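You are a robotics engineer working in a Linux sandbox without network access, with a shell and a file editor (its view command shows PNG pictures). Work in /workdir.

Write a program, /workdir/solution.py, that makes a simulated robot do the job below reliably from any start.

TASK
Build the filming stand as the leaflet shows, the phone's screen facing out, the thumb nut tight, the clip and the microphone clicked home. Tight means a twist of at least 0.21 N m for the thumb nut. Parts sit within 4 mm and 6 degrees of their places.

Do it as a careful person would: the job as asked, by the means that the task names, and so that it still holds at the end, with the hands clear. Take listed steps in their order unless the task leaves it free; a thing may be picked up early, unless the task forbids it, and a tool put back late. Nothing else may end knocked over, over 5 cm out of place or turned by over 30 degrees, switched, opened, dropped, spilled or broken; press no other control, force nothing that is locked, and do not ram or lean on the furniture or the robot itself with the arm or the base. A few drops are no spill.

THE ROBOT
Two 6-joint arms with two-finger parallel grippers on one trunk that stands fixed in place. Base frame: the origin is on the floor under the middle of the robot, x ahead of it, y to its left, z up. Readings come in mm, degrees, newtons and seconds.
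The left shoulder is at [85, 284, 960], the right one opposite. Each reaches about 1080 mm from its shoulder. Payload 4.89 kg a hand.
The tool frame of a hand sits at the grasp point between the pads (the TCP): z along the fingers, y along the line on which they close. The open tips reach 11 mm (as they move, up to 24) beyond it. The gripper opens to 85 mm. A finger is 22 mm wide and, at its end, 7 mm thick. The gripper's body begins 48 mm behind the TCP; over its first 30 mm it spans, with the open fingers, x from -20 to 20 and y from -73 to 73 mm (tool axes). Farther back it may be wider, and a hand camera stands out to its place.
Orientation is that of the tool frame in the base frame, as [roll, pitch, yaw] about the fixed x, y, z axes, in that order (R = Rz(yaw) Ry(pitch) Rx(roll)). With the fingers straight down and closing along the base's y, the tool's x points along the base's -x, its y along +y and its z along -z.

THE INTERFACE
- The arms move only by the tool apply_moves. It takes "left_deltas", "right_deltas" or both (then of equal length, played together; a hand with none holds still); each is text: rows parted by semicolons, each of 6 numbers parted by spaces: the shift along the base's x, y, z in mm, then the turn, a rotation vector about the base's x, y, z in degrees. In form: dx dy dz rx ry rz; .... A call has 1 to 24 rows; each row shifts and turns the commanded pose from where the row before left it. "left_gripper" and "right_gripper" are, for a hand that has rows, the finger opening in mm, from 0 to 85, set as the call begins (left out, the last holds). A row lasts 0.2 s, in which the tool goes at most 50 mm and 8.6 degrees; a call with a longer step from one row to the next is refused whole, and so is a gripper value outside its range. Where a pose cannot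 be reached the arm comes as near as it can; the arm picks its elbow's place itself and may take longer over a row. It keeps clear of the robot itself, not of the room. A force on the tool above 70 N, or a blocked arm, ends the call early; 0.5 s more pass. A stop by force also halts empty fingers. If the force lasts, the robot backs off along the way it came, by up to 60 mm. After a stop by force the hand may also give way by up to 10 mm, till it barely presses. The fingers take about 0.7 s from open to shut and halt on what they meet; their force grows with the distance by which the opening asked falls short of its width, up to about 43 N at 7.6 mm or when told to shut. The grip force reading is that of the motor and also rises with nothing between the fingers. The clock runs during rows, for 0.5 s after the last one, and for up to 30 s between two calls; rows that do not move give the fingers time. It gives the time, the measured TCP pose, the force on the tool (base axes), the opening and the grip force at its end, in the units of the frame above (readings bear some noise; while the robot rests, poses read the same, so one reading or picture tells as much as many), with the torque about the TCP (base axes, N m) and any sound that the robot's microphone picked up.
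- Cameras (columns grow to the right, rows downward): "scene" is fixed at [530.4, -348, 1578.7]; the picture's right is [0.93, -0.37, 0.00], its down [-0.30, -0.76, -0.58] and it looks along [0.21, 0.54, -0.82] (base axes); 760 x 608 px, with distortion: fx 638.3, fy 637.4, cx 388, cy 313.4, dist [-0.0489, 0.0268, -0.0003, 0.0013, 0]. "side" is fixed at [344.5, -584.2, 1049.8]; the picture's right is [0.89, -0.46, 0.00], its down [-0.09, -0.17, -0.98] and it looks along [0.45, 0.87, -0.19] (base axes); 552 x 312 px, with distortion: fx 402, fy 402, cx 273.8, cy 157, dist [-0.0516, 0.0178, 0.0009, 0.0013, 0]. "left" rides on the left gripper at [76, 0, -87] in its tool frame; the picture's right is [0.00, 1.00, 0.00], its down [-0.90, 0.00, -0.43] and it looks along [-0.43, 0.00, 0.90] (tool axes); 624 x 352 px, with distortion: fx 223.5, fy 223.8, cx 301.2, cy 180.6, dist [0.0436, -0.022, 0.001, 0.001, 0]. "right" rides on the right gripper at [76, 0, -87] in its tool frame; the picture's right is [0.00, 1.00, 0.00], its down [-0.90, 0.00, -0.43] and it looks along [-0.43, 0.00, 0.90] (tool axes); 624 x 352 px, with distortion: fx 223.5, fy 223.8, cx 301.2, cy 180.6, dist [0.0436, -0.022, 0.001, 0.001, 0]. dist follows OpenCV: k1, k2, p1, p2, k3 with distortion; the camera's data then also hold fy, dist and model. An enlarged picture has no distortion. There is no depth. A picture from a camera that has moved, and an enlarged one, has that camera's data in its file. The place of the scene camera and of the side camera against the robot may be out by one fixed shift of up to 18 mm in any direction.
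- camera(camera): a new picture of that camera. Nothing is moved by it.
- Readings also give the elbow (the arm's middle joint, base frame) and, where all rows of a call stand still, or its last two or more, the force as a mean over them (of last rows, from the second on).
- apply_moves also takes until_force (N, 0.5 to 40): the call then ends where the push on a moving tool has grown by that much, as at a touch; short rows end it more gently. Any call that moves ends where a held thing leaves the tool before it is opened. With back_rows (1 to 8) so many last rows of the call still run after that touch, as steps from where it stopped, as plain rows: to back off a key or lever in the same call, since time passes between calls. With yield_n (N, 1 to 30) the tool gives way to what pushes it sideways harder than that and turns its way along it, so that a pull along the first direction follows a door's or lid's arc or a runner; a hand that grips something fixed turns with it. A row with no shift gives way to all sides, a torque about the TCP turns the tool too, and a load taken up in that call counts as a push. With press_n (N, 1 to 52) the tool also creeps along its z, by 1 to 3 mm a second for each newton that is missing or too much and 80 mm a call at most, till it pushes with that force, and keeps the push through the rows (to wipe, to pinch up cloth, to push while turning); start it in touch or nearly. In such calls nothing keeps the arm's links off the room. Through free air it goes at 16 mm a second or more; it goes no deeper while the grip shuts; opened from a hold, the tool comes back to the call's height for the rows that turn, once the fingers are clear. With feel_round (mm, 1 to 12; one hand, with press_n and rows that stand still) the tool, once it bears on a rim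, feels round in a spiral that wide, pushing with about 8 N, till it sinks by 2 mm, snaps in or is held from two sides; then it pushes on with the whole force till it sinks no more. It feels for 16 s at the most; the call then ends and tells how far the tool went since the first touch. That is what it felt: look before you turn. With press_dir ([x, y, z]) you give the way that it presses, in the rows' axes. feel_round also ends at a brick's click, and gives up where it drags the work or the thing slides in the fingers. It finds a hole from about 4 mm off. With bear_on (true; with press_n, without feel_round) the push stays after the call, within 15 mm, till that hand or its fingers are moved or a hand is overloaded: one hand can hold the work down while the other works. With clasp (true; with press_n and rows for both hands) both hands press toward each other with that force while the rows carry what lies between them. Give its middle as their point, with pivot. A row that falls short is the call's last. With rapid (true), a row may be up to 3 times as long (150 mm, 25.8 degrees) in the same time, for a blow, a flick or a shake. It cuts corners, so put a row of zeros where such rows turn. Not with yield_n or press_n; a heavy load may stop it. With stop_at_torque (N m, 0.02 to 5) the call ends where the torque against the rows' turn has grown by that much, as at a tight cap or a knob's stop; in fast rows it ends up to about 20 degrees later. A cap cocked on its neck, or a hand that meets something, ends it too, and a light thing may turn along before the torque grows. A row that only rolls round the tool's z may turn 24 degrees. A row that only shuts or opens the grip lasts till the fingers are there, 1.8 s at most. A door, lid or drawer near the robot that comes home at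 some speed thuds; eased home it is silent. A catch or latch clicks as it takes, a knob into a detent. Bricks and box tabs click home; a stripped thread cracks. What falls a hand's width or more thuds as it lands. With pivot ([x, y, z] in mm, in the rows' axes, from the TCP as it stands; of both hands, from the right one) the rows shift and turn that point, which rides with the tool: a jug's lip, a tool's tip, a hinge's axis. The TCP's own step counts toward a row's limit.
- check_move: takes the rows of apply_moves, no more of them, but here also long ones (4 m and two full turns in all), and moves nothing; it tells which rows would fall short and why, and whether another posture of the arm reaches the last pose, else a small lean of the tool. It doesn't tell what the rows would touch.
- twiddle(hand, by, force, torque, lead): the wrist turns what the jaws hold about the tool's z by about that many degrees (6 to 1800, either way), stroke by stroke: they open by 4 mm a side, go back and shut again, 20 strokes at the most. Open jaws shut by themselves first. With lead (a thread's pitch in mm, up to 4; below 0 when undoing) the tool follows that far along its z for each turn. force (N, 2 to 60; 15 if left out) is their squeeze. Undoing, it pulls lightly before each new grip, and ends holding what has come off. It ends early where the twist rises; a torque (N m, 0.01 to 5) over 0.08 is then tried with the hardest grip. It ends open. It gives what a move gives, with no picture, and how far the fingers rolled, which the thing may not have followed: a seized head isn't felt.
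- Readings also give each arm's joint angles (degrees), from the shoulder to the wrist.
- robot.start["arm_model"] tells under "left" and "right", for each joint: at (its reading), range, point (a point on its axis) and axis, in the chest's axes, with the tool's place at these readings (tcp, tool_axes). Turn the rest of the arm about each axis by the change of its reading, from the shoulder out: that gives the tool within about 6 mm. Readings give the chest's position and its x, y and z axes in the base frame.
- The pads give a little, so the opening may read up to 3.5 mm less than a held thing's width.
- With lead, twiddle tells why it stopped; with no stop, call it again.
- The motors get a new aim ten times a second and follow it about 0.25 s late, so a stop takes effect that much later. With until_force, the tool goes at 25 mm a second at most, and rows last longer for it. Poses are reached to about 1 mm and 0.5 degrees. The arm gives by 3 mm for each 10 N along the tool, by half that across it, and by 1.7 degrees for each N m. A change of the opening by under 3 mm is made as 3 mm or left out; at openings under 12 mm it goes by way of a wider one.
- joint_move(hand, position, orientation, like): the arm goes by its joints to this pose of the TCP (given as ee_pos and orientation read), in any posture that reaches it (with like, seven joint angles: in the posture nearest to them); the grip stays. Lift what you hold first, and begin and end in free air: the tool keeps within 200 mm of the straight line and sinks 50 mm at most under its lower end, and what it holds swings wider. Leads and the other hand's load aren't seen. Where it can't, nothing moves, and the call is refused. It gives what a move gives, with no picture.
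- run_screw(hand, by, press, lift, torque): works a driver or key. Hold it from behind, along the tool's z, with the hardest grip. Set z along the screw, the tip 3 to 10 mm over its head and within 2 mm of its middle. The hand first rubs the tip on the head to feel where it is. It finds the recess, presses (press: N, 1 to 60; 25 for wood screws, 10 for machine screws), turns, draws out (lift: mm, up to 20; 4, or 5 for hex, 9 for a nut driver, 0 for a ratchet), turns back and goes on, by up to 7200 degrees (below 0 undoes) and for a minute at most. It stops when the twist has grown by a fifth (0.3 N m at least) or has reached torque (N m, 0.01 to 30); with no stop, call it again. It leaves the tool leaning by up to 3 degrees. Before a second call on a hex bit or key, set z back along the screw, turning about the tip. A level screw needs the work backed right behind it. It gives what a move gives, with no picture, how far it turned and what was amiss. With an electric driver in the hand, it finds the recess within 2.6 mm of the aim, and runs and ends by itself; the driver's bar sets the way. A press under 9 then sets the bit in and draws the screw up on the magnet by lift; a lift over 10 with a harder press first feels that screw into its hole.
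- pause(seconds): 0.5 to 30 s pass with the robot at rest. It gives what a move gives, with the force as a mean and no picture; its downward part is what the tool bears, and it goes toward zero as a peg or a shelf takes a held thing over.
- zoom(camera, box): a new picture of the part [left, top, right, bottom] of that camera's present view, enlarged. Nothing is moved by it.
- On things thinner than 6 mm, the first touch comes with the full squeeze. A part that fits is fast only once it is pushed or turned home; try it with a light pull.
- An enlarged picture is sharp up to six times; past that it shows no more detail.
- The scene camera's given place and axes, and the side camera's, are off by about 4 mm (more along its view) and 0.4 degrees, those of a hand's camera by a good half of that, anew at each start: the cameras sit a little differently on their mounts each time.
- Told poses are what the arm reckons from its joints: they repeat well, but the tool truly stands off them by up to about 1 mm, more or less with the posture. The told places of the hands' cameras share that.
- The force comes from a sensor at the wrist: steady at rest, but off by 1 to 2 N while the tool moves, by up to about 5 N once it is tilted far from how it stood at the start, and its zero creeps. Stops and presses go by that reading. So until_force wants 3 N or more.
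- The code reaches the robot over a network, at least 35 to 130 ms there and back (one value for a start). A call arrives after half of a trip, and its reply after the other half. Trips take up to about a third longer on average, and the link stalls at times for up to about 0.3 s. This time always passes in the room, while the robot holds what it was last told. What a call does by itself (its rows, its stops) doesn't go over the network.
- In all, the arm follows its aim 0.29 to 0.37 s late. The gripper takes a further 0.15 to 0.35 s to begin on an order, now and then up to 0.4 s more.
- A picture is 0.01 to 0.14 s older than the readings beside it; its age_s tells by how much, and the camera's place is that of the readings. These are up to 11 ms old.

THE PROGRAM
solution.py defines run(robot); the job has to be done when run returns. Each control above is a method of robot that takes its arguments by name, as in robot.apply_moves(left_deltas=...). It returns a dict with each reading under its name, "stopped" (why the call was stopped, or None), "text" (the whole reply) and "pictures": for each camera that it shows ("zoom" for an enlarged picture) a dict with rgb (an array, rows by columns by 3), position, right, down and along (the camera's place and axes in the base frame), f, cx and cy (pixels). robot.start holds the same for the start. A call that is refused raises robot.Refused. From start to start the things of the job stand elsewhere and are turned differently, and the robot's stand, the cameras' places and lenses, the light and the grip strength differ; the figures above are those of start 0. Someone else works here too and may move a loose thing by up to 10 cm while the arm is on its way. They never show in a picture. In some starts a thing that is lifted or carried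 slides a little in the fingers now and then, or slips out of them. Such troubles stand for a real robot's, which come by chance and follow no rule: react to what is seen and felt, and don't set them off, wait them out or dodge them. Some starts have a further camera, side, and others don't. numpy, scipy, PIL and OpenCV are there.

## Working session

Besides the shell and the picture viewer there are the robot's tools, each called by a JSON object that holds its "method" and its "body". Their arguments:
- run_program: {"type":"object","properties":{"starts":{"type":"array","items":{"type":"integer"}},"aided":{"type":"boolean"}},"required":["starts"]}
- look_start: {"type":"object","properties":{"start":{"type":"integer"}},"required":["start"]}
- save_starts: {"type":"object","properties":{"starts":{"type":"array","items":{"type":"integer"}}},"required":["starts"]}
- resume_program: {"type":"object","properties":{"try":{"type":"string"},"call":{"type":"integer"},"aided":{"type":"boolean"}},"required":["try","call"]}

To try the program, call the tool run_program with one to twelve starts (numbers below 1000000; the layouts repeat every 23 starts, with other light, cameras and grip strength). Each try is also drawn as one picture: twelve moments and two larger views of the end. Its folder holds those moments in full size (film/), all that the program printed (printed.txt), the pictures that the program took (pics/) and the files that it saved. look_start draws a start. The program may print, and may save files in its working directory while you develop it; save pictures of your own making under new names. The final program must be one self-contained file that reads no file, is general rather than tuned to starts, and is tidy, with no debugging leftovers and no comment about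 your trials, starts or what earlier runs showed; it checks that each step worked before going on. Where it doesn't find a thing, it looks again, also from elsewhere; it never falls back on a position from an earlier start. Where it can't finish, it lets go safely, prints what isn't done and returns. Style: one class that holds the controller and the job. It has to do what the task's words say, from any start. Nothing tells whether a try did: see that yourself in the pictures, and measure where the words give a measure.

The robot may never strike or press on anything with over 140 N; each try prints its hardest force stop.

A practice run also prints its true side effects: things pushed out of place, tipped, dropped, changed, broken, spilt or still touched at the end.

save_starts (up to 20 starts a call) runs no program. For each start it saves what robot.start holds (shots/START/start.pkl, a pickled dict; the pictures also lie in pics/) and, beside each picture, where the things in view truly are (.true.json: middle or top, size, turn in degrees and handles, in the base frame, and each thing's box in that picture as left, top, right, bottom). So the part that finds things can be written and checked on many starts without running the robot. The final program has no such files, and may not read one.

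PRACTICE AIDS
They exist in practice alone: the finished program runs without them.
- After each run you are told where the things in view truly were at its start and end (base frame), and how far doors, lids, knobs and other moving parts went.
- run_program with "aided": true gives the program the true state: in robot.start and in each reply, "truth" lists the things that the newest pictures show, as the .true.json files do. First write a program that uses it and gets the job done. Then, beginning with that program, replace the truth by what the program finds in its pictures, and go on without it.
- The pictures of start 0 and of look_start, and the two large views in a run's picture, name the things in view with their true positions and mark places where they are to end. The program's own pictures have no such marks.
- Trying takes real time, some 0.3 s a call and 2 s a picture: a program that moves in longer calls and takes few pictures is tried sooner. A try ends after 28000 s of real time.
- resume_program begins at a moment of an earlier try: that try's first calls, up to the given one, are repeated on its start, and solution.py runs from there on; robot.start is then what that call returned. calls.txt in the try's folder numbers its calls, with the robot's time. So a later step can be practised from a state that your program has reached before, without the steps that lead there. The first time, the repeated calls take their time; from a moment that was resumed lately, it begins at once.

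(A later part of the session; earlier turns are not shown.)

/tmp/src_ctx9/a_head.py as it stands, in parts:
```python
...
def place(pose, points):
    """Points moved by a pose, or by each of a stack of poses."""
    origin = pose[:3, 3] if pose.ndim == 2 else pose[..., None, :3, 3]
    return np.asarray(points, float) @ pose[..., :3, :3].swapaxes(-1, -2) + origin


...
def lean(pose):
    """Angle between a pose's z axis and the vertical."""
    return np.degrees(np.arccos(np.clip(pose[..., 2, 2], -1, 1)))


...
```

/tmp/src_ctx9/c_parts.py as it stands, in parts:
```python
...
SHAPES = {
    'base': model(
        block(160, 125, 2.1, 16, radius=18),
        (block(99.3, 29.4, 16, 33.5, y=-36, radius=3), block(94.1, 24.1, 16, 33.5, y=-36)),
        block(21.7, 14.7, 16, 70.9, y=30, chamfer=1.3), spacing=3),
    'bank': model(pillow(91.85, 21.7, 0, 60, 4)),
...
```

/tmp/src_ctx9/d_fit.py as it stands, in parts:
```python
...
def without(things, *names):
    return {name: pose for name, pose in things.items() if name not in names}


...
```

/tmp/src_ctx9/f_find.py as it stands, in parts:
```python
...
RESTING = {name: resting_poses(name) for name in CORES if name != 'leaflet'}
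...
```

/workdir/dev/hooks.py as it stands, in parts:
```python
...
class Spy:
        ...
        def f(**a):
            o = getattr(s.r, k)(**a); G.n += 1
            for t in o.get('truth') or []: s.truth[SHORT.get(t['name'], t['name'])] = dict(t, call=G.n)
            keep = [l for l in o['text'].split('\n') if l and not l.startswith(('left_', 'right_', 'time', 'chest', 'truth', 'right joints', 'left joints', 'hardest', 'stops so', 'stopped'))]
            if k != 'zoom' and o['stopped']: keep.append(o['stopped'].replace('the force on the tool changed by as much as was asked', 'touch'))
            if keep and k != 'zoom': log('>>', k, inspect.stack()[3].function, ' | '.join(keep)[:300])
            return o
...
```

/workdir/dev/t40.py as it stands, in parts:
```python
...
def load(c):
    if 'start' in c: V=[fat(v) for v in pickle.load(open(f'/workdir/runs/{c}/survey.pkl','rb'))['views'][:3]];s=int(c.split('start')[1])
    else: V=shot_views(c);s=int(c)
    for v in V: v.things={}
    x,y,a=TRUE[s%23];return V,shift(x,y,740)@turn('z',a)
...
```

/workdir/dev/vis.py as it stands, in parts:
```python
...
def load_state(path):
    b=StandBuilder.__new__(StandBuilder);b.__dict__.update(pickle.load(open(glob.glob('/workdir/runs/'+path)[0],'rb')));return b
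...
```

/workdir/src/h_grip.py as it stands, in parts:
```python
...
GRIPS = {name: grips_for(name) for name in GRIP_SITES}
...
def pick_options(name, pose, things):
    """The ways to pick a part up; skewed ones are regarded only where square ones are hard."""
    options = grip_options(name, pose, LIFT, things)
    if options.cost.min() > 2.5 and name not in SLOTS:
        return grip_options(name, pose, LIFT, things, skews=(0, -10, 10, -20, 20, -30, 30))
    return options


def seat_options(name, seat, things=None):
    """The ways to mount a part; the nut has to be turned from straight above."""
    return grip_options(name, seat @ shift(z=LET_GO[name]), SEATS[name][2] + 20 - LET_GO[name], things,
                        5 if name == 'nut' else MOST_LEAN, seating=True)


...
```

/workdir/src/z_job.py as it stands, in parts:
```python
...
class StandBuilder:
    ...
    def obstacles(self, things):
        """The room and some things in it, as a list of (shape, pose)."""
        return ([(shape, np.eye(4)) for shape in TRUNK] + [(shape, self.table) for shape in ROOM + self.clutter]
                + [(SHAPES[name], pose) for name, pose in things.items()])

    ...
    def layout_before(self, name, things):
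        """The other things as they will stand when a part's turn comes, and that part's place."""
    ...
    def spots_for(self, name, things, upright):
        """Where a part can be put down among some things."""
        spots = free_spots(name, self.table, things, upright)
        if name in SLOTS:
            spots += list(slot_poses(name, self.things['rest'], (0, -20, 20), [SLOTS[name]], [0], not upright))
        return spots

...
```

```bash
cd /workdir; pgrep -af t51; tail -3 /tmp/solid.txt | cut -c1-150; grep -n "def shove" -A 22 src/z_job.py; cd dev; cat > t54.py <<'EOF'
from vis import *
F=[f for f in pickle.load(open('solid.pkl','rb')) if f[1]=='bar' and abs(lean(f[2])-90)<2]
print([(round(float(lean(r))),place(r,SHAPES['bar'].middle).round().tolist(),r[2,:3].round(2).tolist()) for r in RESTING['bar']])
g=GRIPS['bar'];print(np.c_[np.arange(len(g.pose)),g.width,g.pose[:,:3,2]][::2].round(2).tolist())
for p,name,pose,h,e in F[:3]:
    b=load_state(p);now=b.obstacles(without(b.things,name));o=pick_options(name,pose,now)
    later,seat=b.layout_before(name,b.things);s=seat_options(name,seat,later)
    print(p,'take',np.argwhere(np.isfinite(o.cost)).tolist(),'seat',np.argwhere(np.isfinite(s.cost)).tolist())
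    spots=b.spots_for(name,now+later,False);print(len(spots),np.unique(lean(np.array(spots)).round(),return_counts=True))
EOF
OMP_NUM_THREADS=1 python t54.py
```

```text
start18/state_bar_204 [874.  -1. 780.] lean 90  6s
start38/state_bar_352 [943.  78. 780.] lean 90 drag[-28 -28] drag[39 10] drag[-39 -10] drag[39 10] drag[-39 -10] drag[39 10] drag[-39 -10] 32s
245 of 262 262
898:    def shove(self, name):
899-        """Moves a part that can't be gripped where it is: the fingertips push it, or press on it and draw it along."""
900-        pose, things = self.things[name], self.obstacles(without(self.things, name))
901-        for way, pressing, hand, over, start in islice(shove_plans(name, pose, self.table, things), 4):
902-            self.grip(hand, SHOVE_OPENING)
903-            if not self.reach(hand, over):
904-                continue
905-            if not self.line(hand, start, pace=5, until_force=8):
906-                if pressing:
907-                    self.line(hand, shift(z=-14) @ start, pace=2, until_force=5)
908-                options = {'press_n': 8, 'press_dir': [0, 0, -1]} if pressing else {'until_force': 15}
909-                self.line(hand, shift(*way) @ self.tool(hand), pace=5, **options)
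910-            moved = shift(*self.tool(hand)[:2, 3] - start[:2, 3]) @ pose
911-            self.nudge(hand, (0, 0, 8) if pressing else -6 * unit(way))
912-            self.line(hand, self.tool(hand) @ shift(z=-50))
913-            self.look_for(name, moved[:3, 3])
914-            return
915-        raise RuntimeError(f'the {name} is out of reach')
916-
917-    # ---- the steps
918-
919-    def bring(self, name, early=False):
920-        """Mounts a part; if early, only moves it where the growing stand would be in the way."""
[(0, [0.0, 0.0, 17.0], [0.0, 0.0, 1.0]), (90, [-7.0, -16.0, 40.0], [0.39, 0.92, 0.0]), (90, [0.0, -17.0, 39.0], [-0.0, 1.0, 0.0]), (90, [0.0, 17.0, 39.0], [-0.0, -1.0, 0.0]), (90, [7.0, -16.0, 40.0], [-0.39, 0.92, 0.0]), (121, [0.0, 15.0, 31.0], [-0.0, -0.86, -0.51]), (167, [0.0, 4.0, 20.0], [-0.02, -0.23, -0.97]), (174, [0.0, -2.0, 14.0], [-0.01, 0.1, -1.0])]
[[0.0, 32.0, 0.0, 0.0, 1.0], [2.0, 32.0, 0.0, 0.26, 0.97], [4.0, 32.0, 0.0, 0.5, 0.87], [6.0, 32.0, 0.0, 0.71, 0.71], [8.0, 32.0, 0.0, 0.87, 0.5], [10.0, 32.0, 0.0, 0.97, 0.26], [12.0, 32.0, 0.0, 1.0, 0.0], [14.0, 32.0, 0.0, 0.97, -0.26], [16.0, 32.0, 0.0, 0.87, -0.5], [18.0, 32.0, 0.0, 0.71, -0.71], [20.0, 32.0, 0.0, 0.5, -0.87], [22.0, 32.0, 0.0, 0.26, -0.97], [24.0, 32.0, 0.0, 0.0, -1.0], [26.0, 32.0, -0.0, -0.26, -0.97], [28.0, 32.0, -0.0, -0.26, 0.97], [30.0, 29.7, 0.0, 0.0, 1.0], [32.0, 29.7, 0.26, 0.0, 0.97], [34.0, 29.7, 0.26, 0.0, -0.97], [36.0, 29.7, 0.0, 0.0, -1.0], [38.0, 29.7, -0.26, 0.0, -0.97], [40.0, 29.7, -0.5, 0.0, -0.87], [42.0, 29.7, -0.71, 0.0, -0.71], [44.0, 29.7, -0.87, 0.0, -0.5], [46.0, 29.7, -0.87, 0.0, 0.5], [48.0, 29.7, -0.71, 0.0, 0.71], [50.0, 29.7, -0.5, 0.0, 0.87], [52.0, 29.7, -0.26, 0.0, 0.97], [54.0, 29.7, 0.0, 0.0, 1.0], [56.0, 29.7, 0.26, 0.0, 0.97], [58.0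, 29.7, 0.5, 0.0, 0.87], [60.0, 29.7, 0.71, 0.0, 0.71], [62.0, 29.7, 0.87, 0.0, 0.5], [64.0, 29.7, 0.71, 0.0, -0.71], [66.0, 29.7, 0.5, 0.0, -0.87], [68.0, 29.7, 0.26, 0.0, -0.97], [70.0, 29.7, 0.0, 0.0, -1.0], [72.0, 29.7, -0.26, 0.0, -0.97], [74.0, 29.7, -0.26, 0.0, 0.97], [76.0, 11.9, 0.0, -1.0, 0.0], [78.0, 11.9, 0.26, -0.97, 0.0], [80.0, 11.9, 0.5, -0.87, 0.0], [82.0, 11.9, 0.26, 0.97, -0.0], [84.0, 11.9, 0.0, 1.0, -0.0], [86.0, 11.9, -0.26, 0.97, -0.0], [88.0, 11.9, -0.5, 0.87, -0.0], [90.0, 11.9, -0.71, 0.71, -0.0], [92.0, 11.9, -0.71, -0.71, 0.0], [94.0, 11.9, -0.5, -0.87, 0.0], [96.0, 11.9, -0.26, -0.97, 0.0], [98.0, 11.9, 0.0, -1.0, 0.0], [100.0, 11.9, 0.26, -0.97, 0.0], [102.0, 11.9, 0.5, -0.87, 0.0], [104.0, 11.9, 0.71, -0.71, 0.0], [106.0, 11.9, 0.87, -0.5, 0.0], [108.0, 11.9, 0.87, 0.5, -0.0], [110.0, 11.9, 0.71, 0.71, -0.0], [112.0, 11.9, 0.5, 0.87, -0.0], [114.0, 11.9, 0.26, 0.97, -0.0], [116.0, 11.9, 0.0, 1.0, -0.0], [118.0, 11.9, -0.26, 0.97, -0.0], [120.0, 11.9, -0.71, -0.71, 0.0], [122.0, 11.9, -0.5, -0.87, 0.0], [124.0, 11.9, -0.26, -0.97, 0.0]]
025_start27/state_bar_191.pkl take [[0, 8], [0, 9], [0, 10], [0, 11], [0, 12], [0, 13], [0, 14], [0, 82], [0, 83], [0, 84], [0, 85], [0, 86], [0, 87], [0, 88], [0, 89], [0, 116], [0, 117], [0, 118], [0, 119]] seat [[0, 24], [0, 25], [0, 26], [0, 27], [0, 34], [0, 35], [0, 36], [0, 37], [0, 38], [0, 39], [0, 63], [0, 64], [0, 65], [0, 66], [0, 67], [0, 68], [0, 69], [0, 70], [0, 71], [0, 72], [1, 34], [1, 63], [1, 65], [1, 67]]
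687 (array([  0.,  90., 121., 167., 174.]), array([ 52, 464,  56,  62,  53]))
025_start38/state_bar_352.pkl take [[0, 12], [0, 13], [0, 14], [0, 16], [0, 84], [0, 85], [0, 86], [0, 87], [0, 88], [0, 89], [0, 90], [0, 91], [0, 118], [0, 119]] seat [[0, 14], [0, 16], [0, 18], [0, 20], [0, 22], [0, 24], [0, 34], [0, 35], [0, 36], [0, 37], [0, 63], [0, 64], [0, 65], [0, 66], [0, 67], [0, 68], [0, 69], [0, 70], [0, 71], [0, 72], [1, 14], [1, 15], [1, 16], [1, 17], [1, 18], [1, 19], [1, 20], [1, 21], [1, 22], [1, 23], [1, 40], [1, 41], [1, 42], [1, 43]]
960 (array([  0.,  90., 121., 167., 174.]), array([120, 480, 120, 120, 120]))
025_start44/state_bar_191.pkl take [[0, 75], [0, 76], [0, 77], [0, 78], [0, 79], [0, 80], [0, 92], [0, 93], [0, 94], [0, 95], [0, 96], [0, 97], [0, 98], [0, 99], [0, 120], [0, 121], [0, 122], [0, 123], [0, 124]] seat [[0, 24], [0, 25], [0, 26], [0, 27], [0, 34], [0, 35], [0, 36], [0, 37], [0, 63], [0, 64], [0, 65], [0, 66], [0, 67], [0, 68], [0, 69], [0, 70], [1, 16], [1, 17], [1, 18], [1, 19], [1, 63], [1, 64], [1, 65], [1, 66], [1, 67], [1, 68]]
526 (array([  0.,  90., 121., 167., 174.]), array([ 25, 400,  40,  40,  21]))
```

```bash
cd /workdir && wc -l src/*.py && cat src/z_job.py
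```

```text
    84 src/a_head.py
   165 src/b_shape.py
    65 src/c_parts.py
   198 src/d_fit.py
    90 src/e_arm.py
   421 src/f_find.py
   197 src/g_plan.py
   273 src/h_grip.py
   977 src/z_job.py
  2470 total


# ---------------------------------------------------------------- the job

SEARCH_ORDER = ('leaflet', 'base', 'bar', 'rest', 'phone', 'filter', 'bank', 'cradle', 'battery', 'foam',
                'nut', 'clip', 'mic', 'light', 'pole')
# How far a camera's pose may be off: as told, once it is calibrated, and against its own hand.
AS_TOLD = {'left': (2, 2, 4.5, 0.2, 0.2, 0.2), 'right': (2, 2, 4.5, 0.2, 0.2, 0.2), 'scene': (4, 4, 12, 0.3, 0.3, 0.3)}
CALIBRATED = dict.fromkeys(AS_TOLD, (1.5, 1.5, 2, 0.12, 0.12, 0.12))
OWN_CAMERA = (0.6, 0.6, 1.0, 0.08, 0.08, 0.08)
# How far a part's pose may be off: in the fingers (tool axes), and on the stand.
IN_HAND = (2.5, 0.3, 2.5, 0.4, 4, 0.5)
ON_STAND = (2, 2, 0.7, 0.4, 0.4, 1.5)
IN_SEAT = (2, 2, 4, 2, 2, 3)
# Where else to look for it: slid in the fingers, and pushed aside with the stand.
SLIDES = np.array([shift(x, 0, z) @ turn('y', pitch) for x, z, pitch in
                   product(range(-30, 31, 3), range(-21, 43, 3), range(-24, 25, 3))])
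PUSHES = np.array([shift(x, y) @ turn('z', yaw) for x, y, yaw in
                   product(range(-12, 13, 3), range(-12, 13, 3), range(-6, 7, 3))])
# Scores from which a search's result is possible, likely and sure.
FOUND, LIKELY, SURE = 0.33, 0.42, 0.5
# Fingers that stand closer than this have nothing between them.
EMPTY = 1.3
# Distances and elevations from which a camera overlooks a part of the table.
OVERVIEW = (280, 350, 430, 550), (40, 55, 70, 85)
# How far a part may seem to be off a seat in which it sits well.
SEATED = np.array([3, 3, 2.5, 4, 4, 4])
GIVE = np.array([0.15, 0.15, 0.35])
SNAP_FITS = ('clip', 'mic')
NUT_TORQUE = 0.3
MOST_PUSH = 55.0
# How deep a part has to be in its seat to stay there.
ENGAGED = 8.0
DETOUR = 4.0
HARD_TO_REACH = ('battery', 'filter', 'phone')
# Parts that pass close by a taller neighbour come in from this far off along their y axis.
BYPASS = {'phone': -20, 'battery': 20}
SLACK = {'clip': 5.0, 'mic': 5.0}


class StandBuilder:
    """Controls the robot and builds the stand."""

    def __init__(self, robot):
        self.robot, self.reading = robot, robot.start
        self.lenses = robot.start['pictures']
        self.mount_errors = dict.fromkeys(AS_TOLD, np.eye(4))
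        self.whites = dict.fromkeys(AS_TOLD, np.array([180.0, 169, 150]))
        self.table = None
        self.things = {}
        self.clutter = UNSURVEYED
        self.mounted = []
        self.held = None
        self.just_seen = set()
        self.unoriented = set()
        self.clicked = self.slipped = self.tight = False
        self.bumps = 0
        self.free = np.zeros(3)
        self.setbacks = {name: np.zeros((2, len(grips.pose))) for name, grips in GRIPS.items()}

    # ---- readings and simple moves

    def call(self, control, **arguments):
        self.reading = getattr(self.robot, control)(**arguments)
        self.clicked |= any(sound in self.reading['text'] for sound in ('heard: snap', 'heard: click'))
        self.slipped |= 'left the tool' in (self.reading['stopped'] or '')
        return self.reading['stopped']

    def tool(self, hand):
        rotation = Rotation.from_euler('xyz', self.reading[hand + '_orientation'], degrees=True)
        return frame(rotation.as_matrix(), self.reading[hand + '_ee_pos'])

    def joints(self, hand):
        return np.delete(self.reading[hand + '_joint angles'], 2)

    def width(self, hand):
        return float(np.clip(self.reading[hand + '_width'], 0, 85))

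    def force(self, hand):
        return np.array(self.reading[hand + '_wrist_force'])

    def rows(self, hand, steps, **options):
        text = '; '.join(' '.join(f'{number:.3f}' for number in step) for step in steps)
        return self.call('apply_moves', **{hand + '_deltas': text}, **options)

    def nudge(self, hand, way, **options):
        return self.rows(hand, [np.r_[way, 0, 0, 0] / 2] * 2, **options)

    def follow(self, hand, poses, **options):
        """Leads the tool through poses, one row each; returns why it was stopped, if it was."""
        for first in range(0, len(poses), 24):
            path = [self.tool(hand), *poses[first:first + 24]]
            steps = np.array([pose_step(start, end) for start, end in zip(path, path[1:])])
            if np.linalg.norm(steps[0, :3]) > 49 or np.linalg.norm(steps[0, 3:]) > 8.5:
                return 'the tool is off its path'
            stopped = self.rows(hand, steps, **options)
            if stopped:
                return stopped
        return None

    def line(self, hand, goal, pace=15.0, **options):
        """Moves the tool straight to a pose, by pace (mm) a row."""
        start = self.tool(hand)
        step = pose_step(start, goal)
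        count = int(max(np.linalg.norm(step[:3]) / pace, np.linalg.norm(step[3:]) / 5)) + 1
        return self.follow(hand, [apply_step(start, step * (i + 1) / count) for i in range(count)], **options)

    def settle(self, hand, goal):
        """Works off the small sideways error that friction in the joints leaves."""
        for _ in range(5):
            error = goal[:3, 3] - self.tool(hand)[:3, 3]
            if np.hypot(*error[:2]) < 0.35:
                return
            self.nudge(hand, 0.6 * error)

    def ease(self, hand):
        """Gives way till the force on the tool is about what it was in free air."""
        for _ in range(3):
            extra = self.force(hand) - self.free
            if np.linalg.norm(extra) < 4:
                return
            self.nudge(hand, 0.8 * GIVE * extra)

    def grip(self, hand, opening):
        """Sets the fingers' opening and waits till they stand."""
        self.rows(hand, np.zeros((4, 6)), **{hand + '_gripper': float(opening)})
        for _ in range(3):
            before = self.width(hand)
            if abs(before - opening) < 1 or self.reading[hand + '_finger_force'] > 25:
                return
            self.call('pause', seconds=0.5)
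            if abs(self.width(hand) - before) < 0.3:
                return

    # ---- moving through the room

    def known(self):
        """The poses of all things, a held one included."""
        if self.held is None:
            return dict(self.things)
        return self.things | {self.held.name: self.tool(self.held.hand) @ inverse(self.held.grip)}

    def carries(self, hand):
        return self.held is not None and self.held.hand == hand

    def tool_balls(self, hand):
        balls = hand_balls(self.width(hand))
        if not self.carries(hand):
            return balls
        part = PART_BALLS[self.held.name]
        return np.vstack([np.c_[place(inverse(self.held.grip), part[:, :3]), part[:, 3]], balls])

    def robot_balls(self):
        balls = [arm_balls(hand, self.joints(hand), hand_balls(self.width(hand))) for hand in HANDS]
        return tuple(map(np.concatenate, zip(*balls)))

    def obstacles(self, things):
        """The room and some things in it, as a list of (shape, pose)."""
        return ([(shape, np.eye(4)) for shape in TRUNK] + [(shape, self.table) for shape in ROOM + self.clutter]
                + [(SHAPES[name], pose) for name, pose in things.items()])

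    def surroundings(self, hand, others=()):
        """All that an arm has to keep clear of; others are postures that the other arm is going to take."""
        postures = [self.joints(OTHER[hand]), *others]
        return self.obstacles(self.things) + [arm_obstacle(OTHER[hand], postures)]

    def travel(self, hand, goal):
        """Takes an arm to a posture through free air; tells whether it got there."""
        if self.bumps > 2 or (self.carries(hand) and not self.holding()):
            return False
        balls, things = self.tool_balls(hand), self.surroundings(hand)
        route = plan_route(hand, self.joints(hand), goal, balls, things, TABLE_HEIGHT + 165)
        if route is None:
            return False
        if self.carries(hand):
            route = safer_route(hand, route, balls, things, self.risk)
        poses = [self.tool(hand), *thin_out(tool_pose(hand, subdivide(hand, route)), 26 if self.carries(hand) else 36)]
        stopped = self.follow(hand, poses[1:])
        if stopped and ('blocked' in stopped or 'force' in stopped):
            self.bumps += 1
            reached = np.argmin([np.linalg.norm(pose_step(pose, self.tool(hand)) * [1, 1, 1, 5, 5, 5]) for pose in poses])
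            self.line(hand, poses[max(reached - 1, 0)])
            self.follow(hand, poses[:reached][::-1][:5])
        return not stopped and np.linalg.norm(self.tool(hand)[:3, 3] - poses[-1][:3, 3]) < 10

    def risk(self, tools):
        """How unsafe some poses of the tool are for the part that it holds."""
        points = place(tools @ inverse(self.held.grip), PART_BALLS[self.held.name][:12, :3])
        bulky = {name: self.things[name] for name in ('base', 'rest', 'leaflet') if name in self.things}
        return carrying_risk(points, self.table, standing(self.obstacles(bulky)))

    def park(self, hand, others=()):
        """Takes an arm well out of the way."""
        postures = parking_postures(hand)
        postures = postures[arm_gap(hand, postures, self.tool_balls(hand), self.surroundings(hand, others)) > 25]
        outward = (tool_pose(hand, postures) @ SIDE[hand])[:, 1, 3] * SIDE[hand][1, 1]
        costs = strain(postures) + np.abs(postures - self.joints(hand)).sum(1) / 300 + np.abs(outward + 520) / 150
        return any(self.travel(hand, postures[i]) for i in np.argsort(costs)[:4])

    def reach(self, hand, pose):
        """Takes the tool to a pose through free air, parking the other arm if it is in the way."""
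        goal = joints_for(hand, pose)
        if np.isnan(goal[0]):
            return False
        if clearance(*arm_balls(hand, goal, self.tool_balls(hand)), self.surroundings(hand)[-1:]) > 15:
            if self.travel(hand, goal):
                return True
        self.park(OTHER[hand], np.linspace(self.joints(hand), goal, 4)[1:])
        return self.travel(hand, goal)

    # ---- pictures

    def camera(self, source):
        lens = self.lenses[source]
        if source in HANDS:
            return self.tool(source) @ HAND_CAMERA @ self.mount_errors[source]
        told = frame(np.c_[lens['right'], lens['down'], lens['along']], lens['position'])
        return rigid(told) @ self.mount_errors[source]

    def view(self, source, boxes):
        """A view made of enlargements of some boxes, given as fractions of the camera's picture."""
        size = np.tile(self.lenses[source]['rgb'].shape[1::-1], 2)
        tiles = [self.robot.zoom(camera=source, box=[round(float(v), 1) for v in box * size])['pictures']['zoom']
                 for box in np.asarray(boxes)]
        view = make_view(source, stitch(tiles) if len(tiles) > 1 else tiles[0], self.camera(source),
                         *self.robot_balls(), self.known())
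        white = None if self.table is None else table_white(view, self.table)
        view.white = self.whites[source] if white is None else white
        return view

    def panorama(self, source):
        return self.view(source, [(x, y, x + 0.52, y + 0.52) for x, y in product((0, 0.48), repeat=2)])

    def close_views(self, points, sources=tuple(AS_TOLD)):
        """An enlarged view of some points from each camera that has them in sight."""
        views = []
        for source in sources:
            camera = self.camera(source)
            spots = picture_spots(self.lenses[source], place(inverse(camera), points))
            seen = ((spots > 0) & (spots < 1)).all(1) & past_balls(points, camera[:3, 3], *self.robot_balls())
            if seen.mean() > 0.25:
                low, high = spots[seen].min(0), spots[seen].max(0)
                half = np.clip(0.57 * (high - low).max(), 1 / 12, 0.5)
                middle = ((low + high) / 2).clip(half, 1 - half)
                views.append(self.view(source, [np.r_[middle - half, middle + half]]))
        return views

    def go_and_watch(self, hand, points, distances, elevations, shunned=(), others=()):
        """Takes a hand to where its camera sees most of some points, from another side than some shunned eyes.

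        others: postures that the other arm is going to take, the first one while it is watched.
        """
        target, now = points.mean(0), self.joints(hand)
        postures, cameras = viewpoints(hand, target, distances, elevations)
        postures, cameras = np.vstack([[now], postures]), np.vstack([[self.camera(hand)], cameras])
        eyes, spots = cameras[:, :3, 3], picture_spots(self.lenses[hand], place(inverse(cameras), points))
        seen = ((spots > 0.05) & (spots < (0.95, 0.85))).all(-1)
        costs = (strain(postures) + np.abs(postures - now).sum(1) / 500
                 + np.linalg.norm(eyes - target, axis=1) / 400 + 4 * (1 - seen.mean(1)))
        costs[0] -= 0.2
        for eye in shunned:
            costs += 5 * np.exp(-np.linalg.norm(unit(eyes - target) - unit(eye - target), axis=1) / 0.25)
        best = np.argsort(costs)[:900]
        best = best[arm_gap(hand, postures[best], self.tool_balls(hand), self.surroundings(hand, others)) > 25][:80]
        other = OTHER[hand]
        balls = arm_balls(other, others[0] if len(others) else self.joints(other), hand_balls(self.width(other)))
        for i in best:
            own = arm_balls(hand, postures[i], self.tool_balls(hand))
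            costs[i] += 4 * np.mean(seen[i] & ~(past_balls(points, eyes[i], *balls) & past_balls(points, eyes[i], *own)))
        return any(i == 0 or self.travel(hand, postures[i]) for i in sorted(best, key=costs.__getitem__)[:4])

    def watch_anew(self, points, views, distances, elevations):
        """Takes a hand, if possible a free and near one, to see some points from a new side; gives that hand."""
        middle = points.mean(0)
        eyes = both_sides([view.camera[:3, 3] for view in views], middle)
        hands = sorted(self.nearest_hands(middle), key=self.carries)
        return list(islice((hand for hand in hands if self.go_and_watch(hand, points, distances, elevations, eyes)), 1))

    # ---- finding the parts

    def survey(self):
        """Finds the table and looks it over from several sides."""
        views = [self.panorama(source) for source in ('scene', *HANDS)]
        self.table = find_table(views[0], views[1:])
        for hand, across in zip(HANDS, (-400, 0)):
            area = grid(np.linspace(-280, 280, 6) + across, np.linspace(-330, 150, 5)).reshape(-1, 3)
            for _ in range(2):
                eyes = [view.camera[:3, 3] for view in views if view.source in HANDS]
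                if self.go_and_watch(hand, place(self.table, area), (400, 470, 550, 650), (45, 55, 65, 75, 85), eyes):
                    views.append(self.panorama(hand))
        return views

    def search(self, name, views, around=None, radius=0.0, fallen=False, mounts=None):
< truncated lines 305-677 >
...rce=force)
        return self.height_over(target)

    def feel_round(self, hand):
        """Lets the held part, which bears on a rim, find its way in."""
        self.rows(hand, np.zeros((6, 6)), press_n=9, press_dir=[0, 0, -1], feel_round=4)

    def put_down(self, move, spot):
        """Stands the held part on a spot; tells whether it did."""
        hand, rest = move.hand, self.things['rest']
        if not self.reach(hand, shift(z=LIFT) @ spot @ self.held.grip):
            return False
        if not (self.gauge(spot, 'rest' if slotted(move.name, spot) else None) and self.can_leave(spot)):
            return False
        spot = self.things['rest'] @ inverse(rest) @ spot
        self.line(hand, shift(z=25) @ spot @ self.held.grip)
        self.settle(hand, shift(z=25) @ spot @ self.held.grip)
        self.free = self.force(hand)
        if not self.line(hand, shift(z=6) @ spot @ self.held.grip, pace=4, until_force=8):
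            self.line(hand, shift(z=-6) @ spot @ self.held.grip, pace=1.5, until_force=8)
        elif slotted(move.name, spot) and self.holding():
            self.feel_round(hand)
        if not self.holding() or (self.known()[move.name] - spot)[2, 3] > 6:
            return False
        self.ease(hand)
        self.things[move.name] = spot
        self.let_go(move)
        return True

    def put_back(self, move):
        """Puts the held part where it came from or on a free spot, or else lowers it till it bears on something."""
        hand, origin = move.hand, self.held.origin
        spots = self.spots_for(move.name, self.obstacles(self.things), lean(origin) < 10)
        spots.sort(key=lambda spot: np.linalg.norm(pose_step(origin, spot) * [1, 1, 1, 3, 3, 3]))
        for spot in islice(filter(self.can_leave, spots if slotted(move.name, origin) else [origin, *spots]), 2):
            self.line(hand, shift(z=30) @ self.tool(hand))
            if self.put_down(move, spot) or not self.regain():
                return
        self.reach(hand, shift(z=2 * LIFT) @ origin @ self.held.grip)
        self.line(hand, shift(z=TABLE_HEIGHT + 25 - self.tool(hand)[2, 3]) @ self.tool(hand), pace=4, until_force=8)
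        self.let_go(move)

    def give_up(self, move):
        """Frees the hand of a part whose move has failed; tells whether that may have been left in its seat."""
        name = move.name
        move.outdated = not self.holding()
        kept = self.regain()
        off = (inverse(self.seat_of(name)) @ self.known()[name])[:3, 3] if move.spot is None else np.full(3, np.inf)
        over_seat = np.hypot(*off[:2]) < 8
        if kept and not (over_seat and off[2] < SEATS[name][2] - ENGAGED):
            self.put_back(move)
            over_seat = False
        if self.held:
            self.let_go(move)
        return over_seat

    def seat_of(self, name):
        return self.things[SEATS[name][0]] @ SEATS[name][1]

    def come_over(self, move):
        """Brings the held part over its seat by way of a pose from which the seat shows."""
        name, hand, depth = move.name, move.hand, SEATS[move.name][2]
        things, ways = self.obstacles(self.things), []
        for share, aside, rise in product((1, 0.4, 0), (50, 25, 0), (40, 30, 20)):
            above = shift(0, share * BYPASS.get(name, 0), depth + rise)
            tool = self.seat_of(name) @ above @ self.held.grip
            way = shift(*(unit(tool[:3, 0] * [1, 1, 0])[:, None] * np.linspace(-aside, 0, 4))) @ tool
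            joints = joints_for(hand, way)
            if np.isfinite(joints).all():
                gap = arm_gap(hand, joints, self.tool_balls(hand), things).min()
                cost = max(strain(joints).max(), 3) + max(10 - gap, 0) - 4 * share - aside / 20 - rise / 20
                ways.append((cost, way[0], above))
        if not ways:
            return False
        _, start, above = min(ways, key=lambda way: way[0])
        if not (self.reach(hand, start) and self.gauge(self.seat_of(name), SEATS[name][0])):
            return False
        if not self.can_leave(self.seat_of(name) @ shift(z=max(LET_GO[name], depth - ENGAGED))):
            return False
        return not self.line(hand, self.seat_of(name) @ above @ self.held.grip)

    def insert(self, move):
        """Lines the held part up with its seat and lowers it in; tells whether it went in."""
        name, hand = move.name, move.hand
        parent, _, depth = SEATS[name]
        home, end = LET_GO[name] + SLACK.get(name, 2.5), LET_GO[name] - (name != 'filter') * 4
        for attempt in range(3):
            self.line(hand, self.seat_of(name) @ shift(z=depth + 9) @ self.held.grip, pace=5, until_force=8)
            if not self.gauge(self.seat_of(name), parent):
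                return False
            entry = self.seat_of(name) @ shift(z=depth + 3) @ self.held.grip
            self.line(hand, entry, pace=4)
            self.settle(hand, entry)
            self.free = self.force(hand)
            height = self.lower(self.seat_of(name), end, 7, depth)
            if attempt and height > max(home, depth - 4) and self.holding():
                self.feel_round(hand)
                height = self.height_over(self.seat_of(name))
            for force in (12, 20, 30):
                if home < height < depth - 4 and self.holding():
                    self.ease(hand)
                    self.move_along(parent, shift(*(self.known()[name] - self.seat_of(name))[:2, 3]))
                    height = self.lower(self.seat_of(name), end, force)
            if height <= home or (attempt and height < depth - ENGAGED) or not self.holding():
                return self.holding()
        return False

    def press(self, hand, lowest, most):
        """Pushes straight down, harder and harder, till a click is heard, the force is spent or the tool is low."""
        for _ in range(30):
            if self.clicked or (self.force(hand) - self.free)[2] > most or self.tool(hand)[2, 3] < lowest:
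                break
            if self.nudge(hand, (0, 0, -1.6)):
                break
        self.ease(hand)

    def press_down(self, move):
        """Presses a part home with the shut fingers."""
        name, hand = move.name, move.hand
        touch = pressing_pose(name, self.seat_of(name), move.leave)
        self.grip(hand, 0)
        if self.reach(hand, shift(z=SEATS[name][2] + 10) @ touch):
            self.free = self.force(hand)
            self.line(hand, shift(z=-3) @ touch, pace=3, until_force=8)
            self.press(hand, touch[2, 3] - 5, MOST_PUSH if name in SNAP_FITS else 25)
            self.line(hand, shift(z=SEATS[name][2] + 10) @ touch)

    def tighten(self, hand):
        """Screws the nut between the fingers down; tells whether the torque was reached."""
        for _ in range(6):
            self.call('twiddle', hand=hand, by=1800, force=15, torque=NUT_TORQUE, lead=1.25)
            if 'rose to the torque' in self.reading['text']:
                return True
        return False

    def tighten_again(self, move):
        """Takes hold of the nut on its thread and screws it down."""
        tool = self.things['nut'] @ move.leave
        self.grip(move.hand, opening_for(move.width))
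        if self.reach(move.hand, tool @ shift(z=-move.back)) and not self.line(move.hand, tool, pace=5, until_force=8):
            self.tight = self.tighten(move.hand)
        self.let_go(move)

    def put_on(self, move):
        """Sets the held part into its seat, drives it home and lets go."""
        name, hand = move.name, move.hand
        if not self.come_over(move) or not self.insert(move):
            return False
        if name in SNAP_FITS:
            self.press(hand, (self.seat_of(name) @ self.held.grip)[2, 3] - 5, MOST_PUSH)
        self.ease(hand)
        if name == 'nut':
            self.tight = self.tighten(hand)
        self.let_go(move)
        return True

    def offset(self, name):
        """Measures by what shifts and turns a part is off its seat; None if it isn't there.

        Only a good result is believed at first sight.
        """
        seat, views, off = self.seat_of(name), [], None
        self.things[name] = seat
        points = joint_points(name, seat, seat @ shift(z=-15), 200)
        poses = seat @ shift(z=np.arange(0, SEATS[name][2] + 4, 2))
        for look in range(4):
            sources = self.watch_anew(points, views, (220, 300, 400), (15, 30, 45)) if look else AS_TOLD
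            views += self.close_views(points, sources)
            part = likeliest(name, seat, poses, IN_SEAT, views, seat, CALIBRATED)
            host = self.host_guess(SEATS[name][0], seat, views, CALIBRATED)
            fit([part, host], CALIBRATED, reach=3)
            if part.support > SUPPORTED + 0.07 and part.seen > 50:
                off = to_twist(inverse(host.pose @ SEATS[name][1]) @ part.pose)
                if look > 1 or (np.abs(off) < SEATED).all():
                    break
        if off is None:
            del self.things[name]
        return off

    def secure(self, move):
        """Checks a part that has been left in its seat and drives it home if need be; tells whether it sits."""
        name = move.name
        for remedies_left in (2, 1, 0):
            off = self.offset(name)
            if off is None:
                return False
            fast = self.tight if name == 'nut' else self.clicked or name not in SNAP_FITS
            if (fast and off[2] < SEATED[2]) or not remedies_left or (np.abs(off) > 2 * SEATED)[[0, 1, 3, 4, 5]].any():
                break
            self.tighten_again(move) if name == 'nut' else self.press_down(move)
        if (np.abs(off) > 2 * SEATED).any():
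            self.things[name] = self.seat_of(name) @ from_twist(off)
            return False
        if not fast or off[2] > SEATED[2]:
            print(f'The {name} is in its seat, but it is not sure to be fully home.')
        self.mounted.append(name)
        return True

    def carry(self, move):
        """Carries out a move; tells whether the part has arrived."""
        name, hand = move.name, move.hand
        self.make_way(move)
        if self.pick_up(move):
            try:
                arrived = self.put_on(move) if move.spot is None else self.put_down(move, move.spot)
            finally:
                if self.held:
                    arrived = self.give_up(move)
            last_seen = self.tool(hand)[:3, 3]
            if arrived and (move.spot is not None or self.secure(move)):
                return True
            if name not in self.things:
                self.look_for(name, last_seen)
        if not move.outdated:
            self.setbacks[name][HANDS.index(hand), move.index] += 2
        return False

    def make_room(self, name):
        """Moves a loose neighbour that keeps the hands from a part; tells whether there was one."""
        here = self.things[name]

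        def grip_count(*absent):
            return np.isfinite(pick_options(name, here, self.obstacles(without(self.things, name, *absent))).cost).sum()

        for other, pose in without(self.things, name, *self.mounted, *SLOTS).items():
            if other in SEATS and np.linalg.norm(pose[:3, 3] - here[:3, 3]) < 200:
                move = grip_count(other) > 2 * grip_count() and self.next_move(other, self.things['base'])
                if move:
                    self.carry(move)
                    return True
        return False

    def shove(self, name):
        """Moves a part that can't be gripped where it is: the fingertips push it, or press on it and draw it along."""
        pose, things = self.things[name], self.obstacles(without(self.things, name))
        for way, pressing, hand, over, start in islice(shove_plans(name, pose, self.table, things), 4):
            self.grip(hand, SHOVE_OPENING)
            if not self.reach(hand, over):
                continue
            if not self.line(hand, start, pace=5, until_force=8):
                if pressing:
                    self.line(hand, shift(z=-14) @ start, pace=2, until_force=5)
                options = {'press_n': 8, 'press_dir': [0, 0, -1]} if pressing else {'until_force': 15}
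                self.line(hand, shift(*way) @ self.tool(hand), pace=5, **options)
            moved = shift(*self.tool(hand)[:2, 3] - start[:2, 3]) @ pose
            self.nudge(hand, (0, 0, 8) if pressing else -6 * unit(way))
            self.line(hand, self.tool(hand) @ shift(z=-50))
            self.look_for(name, moved[:3, 3])
            return
        raise RuntimeError(f'the {name} is out of reach')

    # ---- the steps

    def bring(self, name, early=False):
        """Mounts a part; if early, only moves it where the growing stand would be in the way."""
        for _ in range(12):
            if name in self.unoriented:
                self.orient(name, True)
            move = self.next_move(name)
            if early and (move is None or move.spot is None):
                return
            if move is None:
                if not self.make_room(name):
                    self.shove(name)
            elif self.carry(move) and move.spot is None:
                return
        raise RuntimeError(f'the {name} would not go on')

    def move_base(self, site, blocking):
        for name in (*blocking, 'base'):
            for _ in range(4):
                move = self.base_move(site, self.things)[0] if name == 'base' else self.next_move(name, site)
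                if move and self.carry(move):
                    break
            else:
                raise RuntimeError(f'the {name} could not be moved')

    def get_bearings(self):
        """Finds the parts, whatever else stands on the table, and which way the phone faces."""
        views = self.survey()
        for name, score in self.take_stock(views).items():
            if score < LIKELY:
                self.look_for(name, self.things[name][:3, 3] if name in self.things else None)
        self.clutter = find_clutter(views, self.table)
        if (inverse(self.things['rest']) @ self.things['phone'])[1, 3] * SLOTS['phone'] < 0:
            self.things['rest'] = self.things['rest'] @ turn('z', 180)
        self.unoriented.clear()
        self.orient('phone', False)

    def build(self):
        self.get_bearings()
        choice = self.choose_site()
        if choice:
            self.move_base(*choice)
        for name in SEATS:
            if name == 'bar':
                for part in list(SEATS)[3:]:
                    if part not in SLOTS:
                        self.bring(part, early=True)
            self.bring(name)

    def run(self):
        try:
            self.build()
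        except (RuntimeError, self.robot.Refused) as trouble:
            print(f'Stopped: {trouble}. Not mounted:', ', '.join(name for name in SEATS if name not in self.mounted))
        for hand in HANDS:
            self.park(hand)


def run(robot):
    StandBuilder(robot).run()
```

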